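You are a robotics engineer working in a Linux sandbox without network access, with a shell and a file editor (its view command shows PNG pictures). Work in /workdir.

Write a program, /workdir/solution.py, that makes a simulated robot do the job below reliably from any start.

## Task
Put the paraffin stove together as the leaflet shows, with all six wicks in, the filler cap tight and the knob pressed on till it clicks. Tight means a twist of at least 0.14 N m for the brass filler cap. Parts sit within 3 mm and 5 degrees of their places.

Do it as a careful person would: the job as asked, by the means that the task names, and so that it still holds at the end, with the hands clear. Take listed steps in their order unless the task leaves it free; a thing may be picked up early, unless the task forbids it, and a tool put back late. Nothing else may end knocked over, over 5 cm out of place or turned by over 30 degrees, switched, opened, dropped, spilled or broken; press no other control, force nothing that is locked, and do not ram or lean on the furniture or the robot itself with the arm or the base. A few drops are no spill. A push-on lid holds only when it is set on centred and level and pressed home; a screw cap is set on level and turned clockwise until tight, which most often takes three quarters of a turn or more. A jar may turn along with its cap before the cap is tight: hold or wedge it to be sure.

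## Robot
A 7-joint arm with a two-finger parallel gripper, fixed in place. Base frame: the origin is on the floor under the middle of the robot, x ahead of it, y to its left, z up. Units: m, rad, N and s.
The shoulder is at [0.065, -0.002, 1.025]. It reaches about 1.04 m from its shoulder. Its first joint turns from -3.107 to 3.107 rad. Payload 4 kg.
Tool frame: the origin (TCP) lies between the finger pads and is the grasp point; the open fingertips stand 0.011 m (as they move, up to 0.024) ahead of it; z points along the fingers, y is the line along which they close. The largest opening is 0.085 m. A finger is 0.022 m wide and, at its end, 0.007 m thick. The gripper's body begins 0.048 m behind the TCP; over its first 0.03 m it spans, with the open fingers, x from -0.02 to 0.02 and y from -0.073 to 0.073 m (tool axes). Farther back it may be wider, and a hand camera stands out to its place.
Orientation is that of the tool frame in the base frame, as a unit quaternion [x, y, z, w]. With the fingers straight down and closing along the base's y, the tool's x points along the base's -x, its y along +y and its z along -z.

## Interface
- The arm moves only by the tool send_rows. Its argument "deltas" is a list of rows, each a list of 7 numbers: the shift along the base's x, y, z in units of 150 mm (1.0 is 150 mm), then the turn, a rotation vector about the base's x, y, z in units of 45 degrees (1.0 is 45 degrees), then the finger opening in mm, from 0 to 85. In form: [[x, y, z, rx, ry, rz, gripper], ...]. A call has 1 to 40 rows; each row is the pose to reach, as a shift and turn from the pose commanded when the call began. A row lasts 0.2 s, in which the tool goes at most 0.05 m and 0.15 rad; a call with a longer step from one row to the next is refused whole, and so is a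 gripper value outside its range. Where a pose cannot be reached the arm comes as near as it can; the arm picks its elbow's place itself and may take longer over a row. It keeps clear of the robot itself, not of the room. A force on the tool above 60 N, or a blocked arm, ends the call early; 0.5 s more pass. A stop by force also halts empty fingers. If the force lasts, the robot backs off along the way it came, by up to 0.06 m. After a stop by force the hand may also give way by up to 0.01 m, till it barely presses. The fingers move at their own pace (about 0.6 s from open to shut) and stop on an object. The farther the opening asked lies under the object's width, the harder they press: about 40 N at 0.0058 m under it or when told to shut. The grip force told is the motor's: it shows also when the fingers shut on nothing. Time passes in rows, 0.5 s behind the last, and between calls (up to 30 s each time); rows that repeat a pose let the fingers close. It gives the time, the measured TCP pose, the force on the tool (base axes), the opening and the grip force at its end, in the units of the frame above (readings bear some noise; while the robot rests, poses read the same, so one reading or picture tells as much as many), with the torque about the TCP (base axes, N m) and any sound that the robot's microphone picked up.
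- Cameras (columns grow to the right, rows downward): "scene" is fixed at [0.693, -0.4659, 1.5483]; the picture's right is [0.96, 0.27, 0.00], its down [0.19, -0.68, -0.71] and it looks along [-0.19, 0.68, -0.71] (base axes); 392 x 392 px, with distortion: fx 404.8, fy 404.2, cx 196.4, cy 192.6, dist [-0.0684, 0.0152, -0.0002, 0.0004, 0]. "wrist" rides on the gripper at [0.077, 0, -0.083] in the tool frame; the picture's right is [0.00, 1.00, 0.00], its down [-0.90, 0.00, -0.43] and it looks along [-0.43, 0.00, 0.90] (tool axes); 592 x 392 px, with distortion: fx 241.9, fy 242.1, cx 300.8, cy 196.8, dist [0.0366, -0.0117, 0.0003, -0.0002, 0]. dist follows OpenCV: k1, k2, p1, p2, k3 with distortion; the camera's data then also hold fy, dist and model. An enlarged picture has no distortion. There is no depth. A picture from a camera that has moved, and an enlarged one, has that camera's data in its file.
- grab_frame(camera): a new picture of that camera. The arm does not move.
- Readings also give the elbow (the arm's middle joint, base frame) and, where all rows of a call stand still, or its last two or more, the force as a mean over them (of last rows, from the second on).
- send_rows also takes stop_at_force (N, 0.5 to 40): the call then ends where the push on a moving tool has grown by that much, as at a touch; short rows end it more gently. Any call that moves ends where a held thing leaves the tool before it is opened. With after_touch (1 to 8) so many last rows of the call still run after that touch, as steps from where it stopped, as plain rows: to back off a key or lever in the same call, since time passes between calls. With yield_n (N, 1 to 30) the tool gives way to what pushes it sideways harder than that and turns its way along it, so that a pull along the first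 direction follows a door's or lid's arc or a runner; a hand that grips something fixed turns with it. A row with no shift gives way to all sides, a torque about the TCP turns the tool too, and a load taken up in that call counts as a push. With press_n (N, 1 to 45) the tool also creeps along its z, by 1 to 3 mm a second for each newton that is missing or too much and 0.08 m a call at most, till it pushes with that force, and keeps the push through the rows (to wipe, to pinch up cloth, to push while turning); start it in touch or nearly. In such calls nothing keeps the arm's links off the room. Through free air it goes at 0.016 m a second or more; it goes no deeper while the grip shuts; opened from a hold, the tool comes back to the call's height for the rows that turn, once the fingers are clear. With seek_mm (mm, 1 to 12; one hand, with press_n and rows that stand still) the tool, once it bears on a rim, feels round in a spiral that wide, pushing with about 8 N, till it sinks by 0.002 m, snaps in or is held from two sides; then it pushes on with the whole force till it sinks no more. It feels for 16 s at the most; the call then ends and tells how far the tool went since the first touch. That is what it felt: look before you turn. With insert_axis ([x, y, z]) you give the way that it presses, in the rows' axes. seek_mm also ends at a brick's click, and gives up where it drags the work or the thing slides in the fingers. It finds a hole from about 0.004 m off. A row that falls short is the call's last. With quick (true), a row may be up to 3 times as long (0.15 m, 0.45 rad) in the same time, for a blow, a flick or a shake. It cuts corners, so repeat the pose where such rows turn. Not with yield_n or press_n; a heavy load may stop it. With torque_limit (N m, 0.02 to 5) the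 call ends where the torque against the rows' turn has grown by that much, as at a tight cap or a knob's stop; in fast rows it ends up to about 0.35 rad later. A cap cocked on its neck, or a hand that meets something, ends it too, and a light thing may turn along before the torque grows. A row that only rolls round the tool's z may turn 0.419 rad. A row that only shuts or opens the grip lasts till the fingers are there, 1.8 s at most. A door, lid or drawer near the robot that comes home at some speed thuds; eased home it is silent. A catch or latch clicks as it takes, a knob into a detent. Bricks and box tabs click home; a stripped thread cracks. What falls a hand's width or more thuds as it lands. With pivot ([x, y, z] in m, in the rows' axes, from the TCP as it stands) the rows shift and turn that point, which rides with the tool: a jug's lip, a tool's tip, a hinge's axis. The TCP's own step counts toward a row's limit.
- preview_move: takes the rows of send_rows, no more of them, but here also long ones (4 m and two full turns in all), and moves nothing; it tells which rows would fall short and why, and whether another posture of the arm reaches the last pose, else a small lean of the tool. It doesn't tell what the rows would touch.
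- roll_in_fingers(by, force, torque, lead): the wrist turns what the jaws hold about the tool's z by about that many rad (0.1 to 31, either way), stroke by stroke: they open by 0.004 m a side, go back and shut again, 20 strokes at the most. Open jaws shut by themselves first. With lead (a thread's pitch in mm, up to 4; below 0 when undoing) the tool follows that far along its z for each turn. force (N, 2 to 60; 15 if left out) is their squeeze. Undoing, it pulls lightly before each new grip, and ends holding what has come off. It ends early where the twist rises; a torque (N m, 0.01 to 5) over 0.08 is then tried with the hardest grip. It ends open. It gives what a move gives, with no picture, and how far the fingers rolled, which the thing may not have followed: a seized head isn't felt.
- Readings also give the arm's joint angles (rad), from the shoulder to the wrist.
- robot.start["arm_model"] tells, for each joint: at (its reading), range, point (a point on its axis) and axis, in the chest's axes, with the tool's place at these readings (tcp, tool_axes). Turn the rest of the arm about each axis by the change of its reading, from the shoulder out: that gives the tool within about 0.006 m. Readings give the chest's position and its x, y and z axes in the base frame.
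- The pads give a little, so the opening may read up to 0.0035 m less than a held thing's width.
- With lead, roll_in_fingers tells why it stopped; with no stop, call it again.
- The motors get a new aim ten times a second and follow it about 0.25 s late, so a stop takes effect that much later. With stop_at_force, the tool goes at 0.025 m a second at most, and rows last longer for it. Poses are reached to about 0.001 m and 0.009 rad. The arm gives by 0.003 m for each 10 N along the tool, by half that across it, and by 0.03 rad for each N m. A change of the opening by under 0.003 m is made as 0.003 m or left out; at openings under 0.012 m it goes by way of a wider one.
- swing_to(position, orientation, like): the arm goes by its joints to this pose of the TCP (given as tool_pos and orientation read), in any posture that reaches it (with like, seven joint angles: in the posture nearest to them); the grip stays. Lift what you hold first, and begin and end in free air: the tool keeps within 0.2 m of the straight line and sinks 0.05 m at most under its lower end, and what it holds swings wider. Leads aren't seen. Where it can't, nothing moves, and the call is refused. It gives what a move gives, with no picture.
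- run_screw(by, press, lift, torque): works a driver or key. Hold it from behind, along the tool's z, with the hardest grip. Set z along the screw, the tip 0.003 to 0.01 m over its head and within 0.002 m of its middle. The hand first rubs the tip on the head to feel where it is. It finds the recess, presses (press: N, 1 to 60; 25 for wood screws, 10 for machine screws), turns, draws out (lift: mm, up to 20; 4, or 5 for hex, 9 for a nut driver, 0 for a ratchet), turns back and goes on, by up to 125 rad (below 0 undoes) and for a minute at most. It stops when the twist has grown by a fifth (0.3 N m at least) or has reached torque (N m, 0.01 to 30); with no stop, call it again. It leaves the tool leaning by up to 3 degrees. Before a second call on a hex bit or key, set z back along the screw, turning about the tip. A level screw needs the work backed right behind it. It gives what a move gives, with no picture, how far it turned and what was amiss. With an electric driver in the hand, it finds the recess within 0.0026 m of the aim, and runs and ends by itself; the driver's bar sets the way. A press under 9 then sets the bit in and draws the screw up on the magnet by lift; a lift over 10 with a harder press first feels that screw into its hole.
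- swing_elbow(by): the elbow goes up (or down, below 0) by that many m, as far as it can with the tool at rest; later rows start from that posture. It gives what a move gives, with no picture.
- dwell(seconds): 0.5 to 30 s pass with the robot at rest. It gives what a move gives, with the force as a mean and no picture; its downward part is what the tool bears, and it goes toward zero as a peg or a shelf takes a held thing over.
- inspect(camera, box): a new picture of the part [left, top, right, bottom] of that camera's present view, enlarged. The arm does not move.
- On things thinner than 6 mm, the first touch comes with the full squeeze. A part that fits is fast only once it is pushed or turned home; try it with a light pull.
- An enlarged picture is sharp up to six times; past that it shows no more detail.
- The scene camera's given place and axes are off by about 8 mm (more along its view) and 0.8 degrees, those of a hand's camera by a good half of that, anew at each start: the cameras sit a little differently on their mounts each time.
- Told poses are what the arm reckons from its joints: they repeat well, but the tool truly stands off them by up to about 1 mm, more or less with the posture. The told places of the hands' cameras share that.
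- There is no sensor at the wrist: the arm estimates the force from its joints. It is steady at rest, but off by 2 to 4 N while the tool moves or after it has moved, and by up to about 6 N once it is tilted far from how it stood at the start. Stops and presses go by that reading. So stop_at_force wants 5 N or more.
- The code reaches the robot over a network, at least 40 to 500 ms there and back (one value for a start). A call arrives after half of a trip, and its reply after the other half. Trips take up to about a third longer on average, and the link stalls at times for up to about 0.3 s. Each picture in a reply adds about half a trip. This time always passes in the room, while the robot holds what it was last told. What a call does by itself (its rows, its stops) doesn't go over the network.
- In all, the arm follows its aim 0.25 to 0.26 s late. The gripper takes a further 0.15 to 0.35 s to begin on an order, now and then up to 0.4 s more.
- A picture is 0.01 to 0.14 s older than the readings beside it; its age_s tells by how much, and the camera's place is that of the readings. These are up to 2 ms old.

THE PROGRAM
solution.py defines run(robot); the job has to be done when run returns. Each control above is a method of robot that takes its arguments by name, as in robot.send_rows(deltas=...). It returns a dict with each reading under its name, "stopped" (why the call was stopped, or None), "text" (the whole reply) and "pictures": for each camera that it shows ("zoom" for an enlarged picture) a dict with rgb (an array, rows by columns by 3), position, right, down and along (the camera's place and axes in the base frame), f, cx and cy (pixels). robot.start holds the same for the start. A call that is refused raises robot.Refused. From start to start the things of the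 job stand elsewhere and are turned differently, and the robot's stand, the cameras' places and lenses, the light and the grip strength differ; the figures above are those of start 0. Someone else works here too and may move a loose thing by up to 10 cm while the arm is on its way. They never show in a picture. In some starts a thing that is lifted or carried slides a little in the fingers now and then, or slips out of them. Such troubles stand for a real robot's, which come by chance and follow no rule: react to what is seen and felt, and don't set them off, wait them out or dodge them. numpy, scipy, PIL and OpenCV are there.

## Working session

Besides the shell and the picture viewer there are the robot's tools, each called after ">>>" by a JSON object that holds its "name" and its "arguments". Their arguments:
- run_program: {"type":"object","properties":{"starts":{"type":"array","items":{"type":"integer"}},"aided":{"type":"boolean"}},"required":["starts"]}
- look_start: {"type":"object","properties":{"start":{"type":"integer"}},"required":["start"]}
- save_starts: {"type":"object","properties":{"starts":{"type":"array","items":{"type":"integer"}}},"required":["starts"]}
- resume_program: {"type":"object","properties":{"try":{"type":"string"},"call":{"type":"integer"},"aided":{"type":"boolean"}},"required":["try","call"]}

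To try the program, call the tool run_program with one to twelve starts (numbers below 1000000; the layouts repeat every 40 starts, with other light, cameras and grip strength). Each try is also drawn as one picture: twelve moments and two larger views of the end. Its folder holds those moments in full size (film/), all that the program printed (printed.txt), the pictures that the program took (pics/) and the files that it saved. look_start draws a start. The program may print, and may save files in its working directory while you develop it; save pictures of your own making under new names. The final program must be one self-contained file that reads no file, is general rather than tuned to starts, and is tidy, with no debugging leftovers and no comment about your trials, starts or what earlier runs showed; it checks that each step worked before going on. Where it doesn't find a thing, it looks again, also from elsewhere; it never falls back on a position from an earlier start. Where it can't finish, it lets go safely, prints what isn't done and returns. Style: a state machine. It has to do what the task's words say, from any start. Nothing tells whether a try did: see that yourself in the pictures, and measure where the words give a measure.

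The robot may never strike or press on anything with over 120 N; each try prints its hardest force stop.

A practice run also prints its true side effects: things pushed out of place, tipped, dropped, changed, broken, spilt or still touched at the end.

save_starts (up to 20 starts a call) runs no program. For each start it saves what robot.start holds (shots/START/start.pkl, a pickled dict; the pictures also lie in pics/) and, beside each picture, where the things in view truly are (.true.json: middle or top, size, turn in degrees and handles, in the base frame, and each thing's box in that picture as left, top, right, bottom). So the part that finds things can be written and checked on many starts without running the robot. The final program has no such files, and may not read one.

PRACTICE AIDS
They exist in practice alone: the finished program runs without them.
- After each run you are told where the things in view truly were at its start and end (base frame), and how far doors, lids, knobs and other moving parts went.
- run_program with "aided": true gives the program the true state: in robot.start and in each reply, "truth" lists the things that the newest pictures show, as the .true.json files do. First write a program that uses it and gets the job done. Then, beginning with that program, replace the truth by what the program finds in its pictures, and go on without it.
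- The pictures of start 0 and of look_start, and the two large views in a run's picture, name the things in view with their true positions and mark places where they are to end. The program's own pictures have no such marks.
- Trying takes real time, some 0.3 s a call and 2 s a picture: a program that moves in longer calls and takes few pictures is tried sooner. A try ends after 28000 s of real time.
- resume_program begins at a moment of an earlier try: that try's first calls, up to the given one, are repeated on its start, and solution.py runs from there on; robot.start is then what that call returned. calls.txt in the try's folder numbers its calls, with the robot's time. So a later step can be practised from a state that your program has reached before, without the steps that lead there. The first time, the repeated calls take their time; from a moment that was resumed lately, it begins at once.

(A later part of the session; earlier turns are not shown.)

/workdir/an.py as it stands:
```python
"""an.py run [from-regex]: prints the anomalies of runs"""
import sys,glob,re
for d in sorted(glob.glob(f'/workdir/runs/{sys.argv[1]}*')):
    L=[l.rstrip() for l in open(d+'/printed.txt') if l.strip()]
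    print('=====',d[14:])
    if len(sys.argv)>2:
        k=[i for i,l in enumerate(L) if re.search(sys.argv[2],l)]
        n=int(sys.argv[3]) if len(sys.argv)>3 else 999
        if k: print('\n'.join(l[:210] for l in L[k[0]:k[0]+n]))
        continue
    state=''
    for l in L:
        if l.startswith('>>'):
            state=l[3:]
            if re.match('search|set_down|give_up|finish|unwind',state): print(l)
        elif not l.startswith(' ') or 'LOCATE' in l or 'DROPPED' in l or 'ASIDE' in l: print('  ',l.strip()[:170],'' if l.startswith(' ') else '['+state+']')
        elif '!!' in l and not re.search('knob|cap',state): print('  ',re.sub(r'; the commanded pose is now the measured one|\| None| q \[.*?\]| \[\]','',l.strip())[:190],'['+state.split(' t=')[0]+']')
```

>>> {"name": "run_program", "arguments": {"starts": [9,10,11,12,13,14], "aided": true}}

```text
start 9: the program ran to its end; ended at 795 s after 458 calls; force stops 0; side effects: none; picture: runs/025_start9/film.png
truly, at the start (base frame, m): stove tank middle [0.513, 0.357, 0.79], turned -45.0 degrees; cotton wick middle [0.15, 0.55, 0.772], turned -31.0 degrees; cotton wick middle [0.186, 0.529, 0.772], turned -31.0 degrees; cotton wick middle [0.222, 0.507, 0.772], turned -31.0 degrees; cotton wick middle [0.258, 0.485, 0.772], turned -31.0 degrees; cotton wick middle [0.172, 0.588, 0.772], turned -31.0 degrees; stove leg middle [0.244, 0.545, 0.818], turned -31.0 degrees; stove leg middle [0.28, 0.523, 0.818], turned -31.0 degrees; stove leg middle [0.316, 0.501, 0.818], turned -31.0 degrees; inner burner sleeve middle [0.602, 0.059, 0.77], turned 116.0 degrees; outer burner sleeve middle [0.531, 0.14, 0.775], turned 48.0 degrees; green chimney middle [0.419, 0.535, 0.787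], turned -45.0 degrees; black top ring middle [0.742, 0.163, 0.748], turned -45.0 degrees; pan support middle [0.392, 0.769, 0.755], turned 122.0 degrees; brass filler cap middle [0.725, -0.026, 0.748], turned -64.0 degrees; red wick knob middle [0.651, -0.017, 0.749], turned 7.0 degrees
truly, at the end (base frame, m): stove tank middle [0.514, 0.357, 0.79], turned -47.0 degrees; cotton wick middle [0.481, 0.35, 0.822], turned -78.0 degrees; cotton wick middle [0.491, 0.381, 0.822], turned -64.0 degrees; cotton wick middle [0.536, 0.333, 0.822], turned -77.0 degrees; cotton wick middle [0.524, 0.388, 0.822], turned -77.0 degrees; cotton wick middle [0.546, 0.363, 0.822], turned 5.0 degrees; cotton wick middle [0.504, 0.325, 0.822], turned -47.0 degrees; stove leg middle [0.532, 0.277, 0.868], turned -18.0 degrees; stove leg middle [0.435, 0.382, 0.868], turned -123.0 degrees; stove leg middle [0.574, 0.413, 0.868], turned -78.0 degrees; inner burner sleeve middle [0.514, 0.357, 0.855], turned 158.0 degrees; outer burner sleeve middle [0.514, 0.356, 0.86], turned 61.0 degrees; green chimney middle [0.513, 0.357, 0.872], turned -61.0 degrees; black top ring middle [0.513, 0.358, 0.938], turned -47.0 degrees; pan support middle [0.514, 0.358, 0.941], turned 132.0 degrees; brass filler cap middle [0.452, 0.3, 0.837], turned -29.0 degrees

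start 10: the program ran to its end; ended at 718 s after 421 calls; force stops 0; side effects: none; picture: runs/025_start10/film.png
truly, at the start (base frame, m): stove tank middle [0.544, 0.398, 0.79], turned -44.0 degrees; cotton wick middle [0.186, 0.528, 0.772], turned -45.0 degrees; cotton wick middle [0.215, 0.498, 0.772], turned -45.0 degrees; cotton wick middle [0.245, 0.468, 0.772], turned -45.0 degrees; cotton wick middle [0.274, 0.438, 0.772], turned -45.0 degrees; cotton wick middle [0.304, 0.408, 0.772], turned -45.0 degrees; cotton wick middle [0.217, 0.558, 0.772], turned -45.0 degrees; stove leg middle [0.276, 0.499, 0.818], turned -45.0 degrees; stove leg middle [0.306, 0.469, 0.818], turned -45.0 degrees; stove leg middle [0.335, 0.439, 0.818], turned -45.0 degrees; inner burner sleeve middle [0.65, 0.092, 0.77], turned -20.0 degrees; outer burner sleeve middle [0.565, 0.171, 0.775], turned 134.0 degrees; green chimney middle [0.427, 0.595, 0.787], turned -30.0 degrees; black top ring middle [0.778, 0.198, 0.748], turned -45.0 degrees; pan support middle [0.394, 0.81, 0.755], turned 42.0 degrees; brass filler cap middle [0.721, -0.027, 0.748], turned 160.0 degrees
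truly, at the end (base frame, m): stove tank middle [0.546, 0.392, 0.79], turned -49.0 degrees; cotton wick middle [0.514, 0.386, 0.822], turned -94.0 degrees; cotton wick middle [0.525, 0.417, 0.822], turned -63.0 degrees; cotton wick middle [0.568, 0.367, 0.822], turned -80.0 degrees; cotton wick middle [0.557, 0.423, 0.822], turned -34.0 degrees; cotton wick middle [0.578, 0.399, 0.822], turned -64.0 degrees; cotton wick middle [0.535, 0.361, 0.822], turned -79.0 degrees; stove leg middle [0.562, 0.311, 0.868], turned -19.0 degrees; stove leg middle [0.469, 0.419, 0.868], turned -124.0 degrees; stove leg middle [0.608, 0.446, 0.868], turned -79.0 degrees; inner burner sleeve middle [0.546, 0.393, 0.855], turned 6.0 degrees; outer burner sleeve middle [0.546, 0.392, 0.86], turned 156.0 degrees; green chimney middle [0.547, 0.393, 0.872], turned -49.0 degrees; black top ring middle [0.546, 0.393, 0.938], turned -49.0 degrees; pan support middle [0.546, 0.393, 0.941], turned 41.0 degrees; brass filler cap middle [0.483, 0.337, 0.837], turned 172.0 degrees

start 11: the program ran to its end; ended at 1834 s after 747 calls; force stops 0; side effects: none; picture: runs/025_start11/film.png
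truly, at the start (base frame, m): stove tank middle [0.561, 0.338, 0.79], turned -45.0 degrees; cotton wick middle [0.176, 0.49, 0.772], turned -48.0 degrees; cotton wick middle [0.204, 0.459, 0.772], turned -48.0 degrees; cotton wick middle [0.232, 0.428, 0.772], turned -48.0 degrees; cotton wick middle [0.26, 0.396, 0.772], turned -48.0 degrees; cotton wick middle [0.287, 0.365, 0.772], turned -48.0 degrees; cotton wick middle [0.209, 0.52, 0.772], turned -48.0 degrees; stove leg middle [0.265, 0.457, 0.818], turned -48.0 degrees; stove leg middle [0.292, 0.425, 0.818], turned -48.0 degrees; stove leg middle [0.32, 0.394, 0.818], turned -48.0 degrees; inner burner sleeve middle [0.624, 0.042, 0.77], turned -49.0 degrees; outer burner sleeve middle [0.584, 0.124, 0.775], turned -45.0 degrees; green chimney middle [0.451, 0.496, 0.787], turned -39.0 degrees; black top ring middle [0.795, 0.113, 0.748], turned -42.0 degrees; pan support middle [0.303, 0.704, 0.755], turned 43.0 degrees; brass filler cap middle [0.726, -0.031, 0.748], turned 42.0 degrees
truly, at the end (base frame, m): stove tank middle [0.56, 0.337, 0.79], turned -46.0 degrees; cotton wick middle [0.528, 0.329, 0.822], turned -92.0 degrees; cotton wick middle [0.537, 0.361, 0.822], turned -63.0 degrees; cotton wick middle [0.582, 0.313, 0.822], turned -77.0 degrees; cotton wick middle [0.569, 0.369, 0.822], turned -77.0 degrees; cotton wick middle [0.592, 0.345, 0.822], turned -32.0 degrees; cotton wick middle [0.55, 0.305, 0.822], turned -91.0 degrees; stove leg middle [0.579, 0.257, 0.868], turned -31.0 degrees; stove leg middle [0.481, 0.36, 0.868], turned -137.0 degrees; stove leg middle [0.619, 0.394, 0.868], turned -91.0 degrees; inner burner sleeve middle [0.56, 0.338, 0.855], turned -36.0 degrees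; outer burner sleeve middle [0.56, 0.337, 0.86], turned -74.0 degrees; green chimney middle [0.559, 0.338, 0.872], turned -56.0 degrees; black top ring middle [0.56, 0.338, 0.938], turned -46.0 degrees; pan support middle [0.56, 0.337, 0.941], turned 44.0 degrees; brass filler cap middle [0.499, 0.279, 0.837], turned 73.0 degrees

start 12: the program ran to its end; ended at 717 s after 410 calls; force stops 0; side effects: none; picture: runs/025_start12/film.png
truly, at the start (base frame, m): stove tank middle [0.45, 0.387, 0.79], turned -47.0 degrees; cotton wick middle [0.092, 0.496, 0.772], turned -45.0 degrees; cotton wick middle [0.122, 0.466, 0.772], turned -45.0 degrees; cotton wick middle [0.151, 0.436, 0.772], turned -45.0 degrees; cotton wick middle [0.18, 0.406, 0.772], turned -45.0 degrees; cotton wick middle [0.21, 0.376, 0.772], turned -45.0 degrees; cotton wick middle [0.123, 0.527, 0.772], turned -45.0 degrees; stove leg middle [0.182, 0.467, 0.818], turned -45.0 degrees; stove leg middle [0.212, 0.437, 0.818], turned -45.0 degrees; stove leg middle [0.241, 0.407, 0.818], turned -45.0 degrees; inner burner sleeve middle [0.507, 0.06, 0.77], turned 61.0 degrees; outer burner sleeve middle [0.493, 0.183, 0.775], turned -47.0 degrees; green chimney middle [0.316, 0.525, 0.787], turned 34.0 degrees; black top ring middle [0.69, 0.145, 0.748], turned -45.0 degrees; pan support middle [0.196, 0.728, 0.755], turned 136.0 degrees; brass filler cap middle [0.615, 0.013, 0.748], turned -23.0 degrees
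truly, at the end (base frame, m): stove tank middle [0.452, 0.383, 0.79], turned -51.0 degrees; cotton wick middle [0.42, 0.377, 0.822], turned -66.0 degrees; cotton wick middle [0.431, 0.409, 0.822], turned -51.0 degrees; cotton wick middle [0.474, 0.357, 0.822], turned -66.0 degrees; cotton wick middle [0.465, 0.414, 0.822], turned -36.0 degrees; cotton wick middle [0.484, 0.388, 0.822], turned -21.0 degrees; cotton wick middle [0.44, 0.353, 0.822], turned -96.0 degrees; stove leg middle [0.466, 0.302, 0.868], turned -36.0 degrees; stove leg middle [0.376, 0.413, 0.868], turned -125.0 degrees; stove leg middle [0.517, 0.435, 0.868], turned -81.0 degrees; inner burner sleeve middle [0.452, 0.384, 0.855], turned 85.0 degrees; outer burner sleeve middle [0.453, 0.383, 0.86], turned -23.0 degrees; green chimney middle [0.453, 0.384, 0.872], turned 12.0 degrees; black top ring middle [0.452, 0.384, 0.938], turned -51.0 degrees; pan support middle [0.452, 0.383, 0.941], turned 129.0 degrees; brass filler cap middle [0.387, 0.33, 0.837], turned 20.0 degrees

start 13: the program ran to its end; ended at 718 s after 415 calls; force stops 0; side effects: none; picture: runs/025_start13/film.png
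truly, at the start (base frame, m): stove tank middle [0.513, 0.286, 0.79], turned -45.0 degrees; cotton wick middle [0.186, 0.449, 0.772], turned -60.0 degrees; cotton wick middle [0.207, 0.412, 0.772], turned -60.0 degrees; cotton wick middle [0.228, 0.376, 0.772], turned -60.0 degrees; cotton wick middle [0.249, 0.339, 0.772], turned -60.0 degrees; cotton wick middle [0.27, 0.303, 0.772], turned -60.0 degrees; cotton wick middle [0.224, 0.471, 0.772], turned -60.0 degrees; stove leg middle [0.266, 0.398, 0.818], turned -60.0 degrees; stove leg middle [0.287, 0.361, 0.818], turned -60.0 degrees; stove leg middle [0.308, 0.325, 0.818], turned -60.0 degrees; inner burner sleeve middle [0.592, 0.002, 0.77], turned -148.0 degrees; outer burner sleeve middle [0.549, 0.089, 0.775], turned -45.0 degrees; green chimney middle [0.381, 0.473, 0.787], turned -35.0 degrees; black top ring middle [0.749, 0.063, 0.748], turned -49.0 degrees; pan support middle [0.27, 0.608, 0.755], turned -127.0 degrees; brass filler cap middle [0.656, -0.051, 0.748], turned -48.0 degrees
truly, at the end (base frame, m): stove tank middle [0.516, 0.282, 0.79], turned -50.0 degrees; cotton wick middle [0.483, 0.276, 0.822], turned -110.0 degrees; cotton wick middle [0.494, 0.307, 0.822], turned -64.0 degrees; cotton wick middle [0.537, 0.256, 0.822], turned -35.0 degrees; cotton wick middle [0.526, 0.313, 0.822], turned -50.0 degrees; cotton wick middle [0.548, 0.287, 0.822], turned -35.0 degrees; cotton wick middle [0.504, 0.251, 0.822], turned -109.0 degrees; stove leg middle [0.53, 0.202, 0.868], turned -35.0 degrees; stove leg middle [0.438, 0.31, 0.868], turned -126.0 degrees; stove leg middle [0.579, 0.335, 0.868], turned -125.0 degrees; inner burner sleeve middle [0.517, 0.282, 0.855], turned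 -123.0 degrees; outer burner sleeve middle [0.516, 0.282, 0.86], turned -19.0 degrees; green chimney middle [0.516, 0.282, 0.872], turned -54.0 degrees; black top ring middle [0.516, 0.28, 0.938], turned -50.0 degrees; pan support middle [0.516, 0.279, 0.941], turned -140.0 degrees; brass filler cap middle [0.452, 0.228, 0.837], turned -21.0 degrees

start 14: the program ran to its end; ended at 804 s after 361 calls; force stops 0; side effects: none; picture: runs/025_start14/film.png
truly, at the start (base frame, m): stove tank middle [0.477, 0.393, 0.79], turned -45.0 degrees; cotton wick middle [0.134, 0.564, 0.772], turned -48.0 degrees; cotton wick middle [0.19, 0.501, 0.772], turned -48.0 degrees; cotton wick middle [0.218, 0.47, 0.772], turned -48.0 degrees; cotton wick middle [0.246, 0.439, 0.772], turned -48.0 degrees; stove leg middle [0.223, 0.531, 0.818], turned -48.0 degrees; stove leg middle [0.251, 0.5, 0.818], turned -48.0 degrees; stove leg middle [0.279, 0.468, 0.818], turned -48.0 degrees; inner burner sleeve middle [0.618, 0.314, 0.77], turned 44.0 degrees; outer burner sleeve middle [0.45, 0.175, 0.775], turned -133.0 degrees; green chimney middle [0.351, 0.568, 0.787], turned 154.0 degrees; black top ring middle [0.706, 0.187, 0.748], turned -45.0 degrees; pan support middle [0.249, 0.8, 0.755], turned -83.0 degrees; brass filler cap middle [0.682, -0.037, 0.748], turned 84.0 degrees; red wick knob middle [0.611, 0.046, 0.749], turned 97.0 degrees
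truly, at the end (base frame, m): stove tank middle [0.479, 0.389, 0.79], turned -48.0 degrees; stove leg middle [0.224, 0.529, 0.818], turned -48.0 degrees; stove leg middle [0.252, 0.498, 0.818], turned -48.0 degrees; stove leg middle [0.432, 0.537, 0.748], turned -43.0 degrees; inner burner sleeve middle [0.48, 0.389, 0.855], turned 33.0 degrees; outer burner sleeve middle [0.479, 0.389, 0.86], turned -119.0 degrees; green chimney middle [0.479, 0.388, 0.872], turned 121.0 degrees; black top ring middle [0.706, 0.187, 0.748], turned -45.0 degrees; pan support middle [0.249, 0.8, 0.755], turned -83.0 degrees; brass filler cap middle [0.417, 0.333, 0.837], turned -171.0 degrees; red wick knob middle [0.559, 0.363, 0.837], turned 126.0 degrees; leaflet middle [0.619, 0.602, 0.873], turned -45.0 degrees; wick block middle [0.208, 0.515, 0.752], turned -48.0 degrees
```

```bash
cd /workdir && python an.py 025 2>&1 | cut -c1-260 | head -60; tail -n 60 runs/025_start14/printed.txt | cut -c1-230
```

```text
===== 025_start10
>> finish  t=716 cpu=211 call=420
   The stove is complete. [finish  t=716 cpu=211 call=420]
===== 025_start11
   take_hold: the fingers did not close on the outer sleeve [take_hold outer sleeve t=506 cpu=162 call=260]
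>> search outer sleeve t=517 cpu=162 call=266
   confirm v [117, 118, 119] LOCATE outer sleeve score 0.25 size 280 (322.6 647.8 75.3) tilt 90.0 dir 130 yaw 40.0 | T-e [ 284.3 -550.4  -40. ] tilt 0 yaw -45.0 
   confirm v [120, 121, 122] LOCATE outer sleeve score 0.27 size 264 (303.5 691.8 65.1) tilt 99.9 dir -143 yaw -65.6 | T-e [ 308.  -547.1  -23.7] tilt 0 yaw -45.0 
   confirm v [123, 124, 125] LOCATE outer sleeve score 0.25 size 296 (293.9 726.2 65.7) tilt 85.7 dir -45 yaw 40.2 | T-e [ 265.9 -577.1  -33.7] tilt 0 yaw -45.0 
   confirm v [129, 130, 131] LOCATE outer sleeve score 0.21 size 299 (239.3 743.0 69.9) tilt 86.0 dir -47 yaw 41.0 | T-e [ 321.1 -593.3  -37.6] tilt 0 yaw -45.0 
   confirm v [132, 133, 134] LOCATE outer sleeve score 0.25 size 251 (308.7 714.0 68.1) tilt 96.8 dir 134 yaw 50.3 | T-e [ 299.4 -614.9  -28.6] tilt 0 yaw -45.0 
   confirm v [135, 136, 137] LOCATE outer sleeve score 0.17 size 360 (287.6 715.1 53.3) tilt 49.0 dir -56 yaw 15.1 | T-e [ 282.1 -569.   -41.4] tilt 0 yaw -45.0 
   confirm v [141, 142, 143] LOCATE outer sleeve score 0.31 size 299 (331.5 644.7 83.6) tilt 93.9 dir 137 yaw 51.9 | T-e [ 278.  -544.6  -45.8] tilt 0 yaw -45.0 
   confirm v [144, 145, 146] LOCATE outer sleeve score 0.27 size 295 (302.6 699.6 58.1) tilt 81.3 dir -26 yaw 48.8 | T-e [ 250.4 -560.4  -28.9] tilt 0 yaw -45.0 
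   confirm v [147, 148, 149] LOCATE outer sleeve score 0.22 size 392 (302.7 694.5 16.8) tilt 14.6 dir -44 yaw 1.0 | T-e [ 275.5 -564.3  -15.8] tilt 0 yaw -45.0 
   confirm v [153, 154, 155] LOCATE outer sleeve score 0.30 size 294 (303.2 634.2 43.4) tilt 91.5 dir 95 yaw 5.5 | T-e [ 284.4 -545.    -7.4] tilt 0 yaw -45.0 
   confirm v [156, 157, 158] LOCATE outer sleeve score 0.17 size 294 (220.6 668.1 78.6) tilt 78.9 dir 28 yaw -36.1 | T-e [ 333.3 -560.3  -50.8] tilt 0 yaw -45.0 
   confirm v [162, 163, 164] LOCATE outer sleeve score 0.22 size 298 (521.1 576.6 94.3) tilt 97.1 dir -43 yaw 52.5 | T-e [  37.6 -428.8  -55.3] tilt 0 yaw -45.0 
   confirm v [165, 166, 167] LOCATE outer sleeve score 0.20 size 411 (443.7 510.4 104.9) tilt 6.1 dir 129 yaw 0.4 | T-e [ 143.1 -389.3 -104.6] tilt 0 yaw -45.0 
   confirm v [168, 169, 170] LOCATE outer sleeve score 0.19 size 310 (556.1 462.9 45.6) tilt 46.5 dir 60 yaw -12.8 | T-e [  15.7 -361.   -34.8] tilt 0 yaw -45.0 
   confirm v [174, 175, 176] LOCATE outer sleeve score 0.17 size 304 (270.3 401.8 218.6) tilt 101.8 dir 42 yaw -62.9 | T-e [ 288.5 -301.2 -176.9] tilt 0 yaw -45.0 
   confirm v [177, 178, 179] LOCATE outer sleeve score 0.28 size 280 (361.9 491.1 44.2) tilt 79.5 dir -138 yaw -37.2 | T-e [ 247.9 -344.2  -15.3] tilt 0 yaw -45.0 
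   confirm v [180, 181, 182] LOCATE outer sleeve score 0.08 size 335 (396.0 396.0 152.1) tilt 64.0 dir -148 yaw -32.1 | T-e [ 214.9 -255.4 -132.1] tilt 0 yaw -45.0 
   confirm v [186, 187, 188] LOCATE outer sleeve score 0.37 size 390 (559.1 337.1 98.3) tilt 7.5 dir 51 yaw -0.3 | T-e [  22.6 -216.7  -98. ] tilt 0 yaw -45.0 
   confirm v [189, 190, 191] LOCATE outer sleeve score 0.19 size 359 (530.8 372.0 155.8) tilt 35.6 dir -30 yaw 8.3 | T-e [  36.  -237.8 -149.5] tilt 0 yaw -45.0 
   confirm v [192, 193, 194] LOCATE outer sleeve score 0.18 size 378 (567.2 326.8 120.4) tilt 31.2 dir -43 yaw 1.4 | T-e [   4.  -190.4 -115.5] tilt 0 yaw -45.0 
   confirm v [198, 199, 200] LOCATE outer sleeve score 0.30 size 475 (558.0 337.8 85.0) tilt 0.0 dir 0 yaw -46.4 | T-e [  26.3 -214.1  -85. ] tilt 0 yaw -45.0 
   confirm v [201, 202, 203] LOCATE outer sleeve score 0.32 size 436 (559.2 339.2 92.0) tilt 0.0 dir 76 yaw -0.0 | T-e [  25.3 -215.2  -92. ] tilt 0 yaw -45.0 
   confirm v [204, 205, 206] LOCATE outer sleeve score 0.17 size 344 (541.8 288.0 149.1) tilt 57.6 dir -122 yaw -16.0 | T-e [  58.2 -139.  -132.7] tilt 0 yaw -45.0 
   confirm v [210, 211, 212] LOCATE outer sleeve score 0.00 size 0 None 
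   confirm v [213, 214, 215] LOCATE outer sleeve score 0.29 size 281 (808.2 174.7 39.2) tilt 72.3 dir 45 yaw -29.3 | T-e [-247.4  -74.4  -15.2] tilt 0 yaw -45.0 
   confirm v [216, 217, 218] LOCATE outer sleeve score 0.28 size 330 (868.6 270.7 61.0) tilt 90.0 dir -126 yaw -36.0 | T-e [-263.8 -118.5  -25.6] tilt 0 yaw -45.0 
   confirm v [222, 223, 224] LOCATE outer sleeve score 0.08 size 198 (561.4 124.8 47.3) tilt 93.5 dir -152 yaw -71.1 | T-e [53.4 15.7 -9.7] tilt 0 yaw -45.0 
   confirm v [225, 226, 227] LOCATE outer sleeve score 0.25 size 249 (599.7 155.5 43.4) tilt 90.7 dir 41 yaw -49.8 | T-e [-41.9 -54.7  -8.3] tilt 0 yaw -45.0 
   confirm v [228, 229, 230] LOCATE outer sleeve score 0.70 size 456 (583.0 125.9 -0.1) tilt 0.0 dir -123 yaw -0.5 | T-e [ 1.5 -1.9  0.1] tilt 0 yaw -45.0 
>> finish  t=1832 cpu=649 call=746
   The stove is complete. [finish  t=1832 cpu=649 call=746]
===== 025_start12
>> finish  t=714 cpu=212 call=409
   The stove is complete. [finish  t=714 cpu=212 call=409]
===== 025_start13
   !! stopped in row 9: TOUCH  | F [ 0.8 -0.5  0.2] w 1.5 tcp [538.2 230.7 925.2] [lower chimney]
>> finish  t=715 cpu=215 call=414
   The stove is complete. [finish  t=715 cpu=215 call=414]
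===== 025_start14
   !! stopped in row 7: TOUCH  | F [ 2.3 -0.3  1. ] w 44.9 tcp [475.1 386.  893.2] [lower inner sleeve]
   !! stopped in row 4: TOUCH  | F [ 2.  -1.7 -0.9] w 44.9 tcp [475.5 386.7 892.7] [lower inner sleeve]
   !! stopped in row 8: TOUCH  | F [ 4.  -0.6 -1.5] w 44.9 tcp [475.  386.5 892.8] [lower inner sleeve]
   !! stopped in row 4: TOUCH  | F [ 6.5 -0.1 -1.8] w 44.9 tcp [475.8 387.2 892.5] [lower inner sleeve]
   !! stopped in row 8: TOUCH  | F [2.2 0.8 1. ] w 2.0 tcp [440.3 430.7 926.3] [lower chimney]
   !! stopped in row 13: the held thing left the tool  | F [ 2.6 -2.4 -1. ] w 0.0 tcp [ 439.6  562.5 1081.2] [carry leg]
   carry: the part has left the fingers [carry leg t=678 cpu=180 call=323]
>> search leg t=691 cpu=181 call=328
   confirm v [151, 152, 153] LOCATE leg score 0.55 size 299 (483.1 590.4 8.9) tilt 90.0 dir -134 yaw -44.0 | T-e [-1.8  0.2 -0.7] tilt 89 yaw -44.0 
   setting cost 11.42 ASIDE rel 67 pitch 15 roll -0 (508.7 265.3 8.8) tilt 90.0 dir -90 yaw 26.6 
   carry: there is no way to set the leg down [carry leg t=782 cpu=212 call=356]
>> give_up leg t=782 cpu=213 call=356
   Not done: leg, leg, leg, top ring, pan support [give_up leg t=782 cpu=213 call=356]
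===== 025_start9
>> finish  t=792 cpu=247 call=457
      measure_loose v [125] score 0.63 (451.1 174.2 0.1) tilt 0.0 dir 0 yaw 0.0 | T-e [-0.6  0.8 -0.3] tilt 0 yaw -133.0
      measure_loose v [126] score 0.65 (450.9 174.3 0.2) tilt 0.0 dir 0 yaw 0.0 | T-e [-0.4  0.7 -0.4] tilt 0 yaw -133.0
>> take_hold outer sleeve t=588 cpu=167 call=278
>> carry outer sleeve t=594 cpu=167 call=281
      setting cost 1.37 seat rel -5 pitch 5 roll 0 (480.2 389.2 85.0) tilt 0.0 dir 32 yaw 12.4
      measure_held v [127] 0.42/34 0.65/62 0.66/62  change [2.3 0.1 0.7] 3.0deg w 4.0 | T-e [-1.2  0.3 -0.9] tilt 0 yaw -131.0
>> line_up outer sleeve t=604 cpu=168 call=284
      measure_held v [128] 0.58/53 0.65/60 0.70/66  change [1.4 0.1 0.6] 1.1deg w 4.0 | T-e [ 0.3  0.6 -1.6] tilt 0 yaw -118.0
      measure_stove v [129, 130] scores 0.66 (480.4 388.5 0.0) tilt 0.0 dir 0 yaw -47.6 | T-e [-1.2  0.2 -0.2] tilt 0 yaw -48.0
      measure_held v [131] 0.43/35 0.63/59 0.68/63  change [1.9 0.6 0.5] 3.0deg w 4.0 | T-e [-1.3 -0.3 -0.5] tilt 1 yaw -118.0
      measure_stove v [132, 133] scores 0.57 (480.4 388.9 0.0) tilt 0.0 dir 0 yaw -47.5 | T-e [-1.1 -0.2 -0.2] tilt 0 yaw -48.0
>> lower outer sleeve t=612 cpu=171 call=291
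>> let_go outer sleeve t=618 cpu=171 call=292
      measure_seated v [134] 0.67/69 0.67/70 score 0.67 off [ 0.  -0.9  0. ] tilt 0.3 yaw -0.0 | T-e [-0.9  0.9 -0.2] tilt 0 yaw -119.0
>> choose_part chimney t=621 cpu=172 call=295
>> approach chimney t=621 cpu=172 call=295
      grip cost 0.51 (5, 0, 0, 0) rel 7 pitch 5 roll 0 crowd 0.0 open 14 (352.7 566.7 0.0) tilt 0.0 dir 0 yaw 0.0
      measure_loose v [135] score 0.67 (352.4 568.3 0.1) tilt 0.0 dir 0 yaw 0.0 | T-e [-1.4 -0.3 -0.7] tilt 0 yaw 154.0
      measure_loose v [136] score 0.68 (352.0 568.3 0.2) tilt 0.0 dir 0 yaw 0.0 | T-e [-1.  -0.3 -0.8] tilt 0 yaw 154.0
>> take_hold chimney t=628 cpu=173 call=299
>> carry chimney t=634 cpu=173 call=302
      setting cost 0.23 seat rel -7 pitch 5 roll -0 (480.4 388.9 85.0) tilt 0.0 dir -127 yaw -32.5
      measure_held v [137] 0.71/73 0.71/73 0.72/74  change [-0.7  0.1 -0.6] 0.7deg w 2.0 | T-e [-0.3 -0.6 -0.4] tilt 1 yaw 154.0
>> line_up chimney t=646 cpu=175 call=305
      measure_held v [138] 0.78/82 0.78/82 0.79/82  change [-0.1  0.6 -0.4] 0.5deg w 2.0 | T-e [-1.4  0.  -1.1] tilt 1 yaw 122.0
      measure_stove v [139, 140] scores 0.44 (480.5 388.4 0.0) tilt 0.0 dir 0 yaw -47.6 | T-e [-1.3  0.4 -0.2] tilt 0 yaw -48.0
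      measure_held v [141] 0.68/70 0.67/69 0.72/76  change [ 0.7  1.1 -0.4] 0.9deg w 2.0 | T-e [-1.8  0.3 -1.3] tilt 1 yaw 121.0
      measure_stove v [142, 143] scores 0.33 (480.6 388.9 0.0) tilt 0.0 dir 0 yaw -47.6 | T-e [-1.4 -0.1 -0.2] tilt 0 yaw -48.0
>> lower chimney t=653 cpu=179 call=312
   !! stopped in row 8: TOUCH | None | F [2.2 0.8 1. ] w 2.0 tcp [440.3 430.7 926.3] q [ 0.8  0.7 -0.2  1.3  0.2  1.1 -0.2] []
>> let_go chimney t=659 cpu=179 call=313
      measure_seated v [144] 0.63/64 0.64/65 score 0.63 off [ 0.4 -1.1  0.1] tilt 0.2 yaw -0.0 | T-e [-2.   0.1 -0.7] tilt 0 yaw 121.0
>> choose_part leg t=663 cpu=179 call=316
>> approach leg t=663 cpu=179 call=316
      grip cost 0.39 (20, 0, 0, 0) rel 7 pitch 20 roll 0 crowd 0.0 open 14 (280.5 468.3 5.0) tilt 0.0 dir 0 yaw 132.1
      measure_loose v [145] score 0.77 (281.0 466.8 5.0) tilt 0.0 dir 0 yaw 132.1 | T-e [-1.3  0.5 -0.7] tilt 0 yaw -48.0
      measure_loose v [146] score 0.77 (281.1 466.9 5.0) tilt 0.0 dir 0 yaw 132.1 | T-e [-1.4  0.4 -0.7] tilt 0 yaw -48.0
>> take_hold leg t=671 cpu=180 call=320
>> carry leg t=678 cpu=180 call=323
      setting cost 0.26 seat rel -16 pitch 20 roll -0 (541.2 444.1 55.0) tilt 0.0 dir -98 yaw 87.4
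   !! stopped in row 13: the held thing left the tool; the commanded pose is now the measured one | None | F [ 2.6 -2.4 -1. ] w 0.0 tcp [ 439.6  562.5 1081.2] q [ 0.9  0.7 -0.2  0.8  0.2  1.3 -0.3] []
carry: the part has left the fingers
>> recover leg t=684 cpu=181 call=325
>> search leg t=691 cpu=181 call=328
      measure_stove v [147] scores 0.62 (479.8 388.5 0.0) tilt 0.0 dir 0 yaw -47.7 | T-e [-0.5  0.2 -0.2] tilt 0 yaw -48.0
      locate v [148, 149, 150] candidates 9 cpu 205
      confirm v [151, 152, 153] LOCATE leg score 0.55 size 299 (483.1 590.4 8.9) tilt 90.0 dir -134 yaw -44.0 | T-e [-1.8  0.2 -0.7] tilt 89 yaw -44.0
>> approach leg t=757 cpu=208 call=347
      grip cost 14.70 (-75, 2, 0, 1) rel -10 pitch 15 roll -0 crowd 0.4 open 14 (483.1 590.4 8.9) tilt 90.0 dir -134 yaw -44.0
      measure_loose v [154] score 0.56 (482.4 590.6 8.9) tilt 90.0 dir -134 yaw -43.7 | T-e [-1.5  0.4 -0.7] tilt 89 yaw -44.0
      measure_loose v [155] score 0.62 (483.7 594.1 8.9) tilt 90.0 dir -134 yaw -43.6 | T-e [-2.8 -3.1 -0.7] tilt 89 yaw -44.0
>> take_hold leg t=769 cpu=210 call=351
>> carry leg t=775 cpu=210 call=354
      setting cost 11.42 ASIDE rel 67 pitch 15 roll -0 (508.7 265.3 8.8) tilt 90.0 dir -90 yaw 26.6
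      measure_held v [156] 0.38/12 0.38/13 0.50/19 SLID change [-0.9 -2.  -2.6] 16.4deg w 12.1 | T-e [ -1.9  -1.8 -10.2] tilt 89 yaw -44.0
>> carry leg t=782 cpu=212 call=356
carry: there is no way to set the leg down
>> give_up leg t=782 cpu=213 call=356
Not done: leg, leg, leg, top ring, pan support
                                                                                                                                                                                                                                      
```

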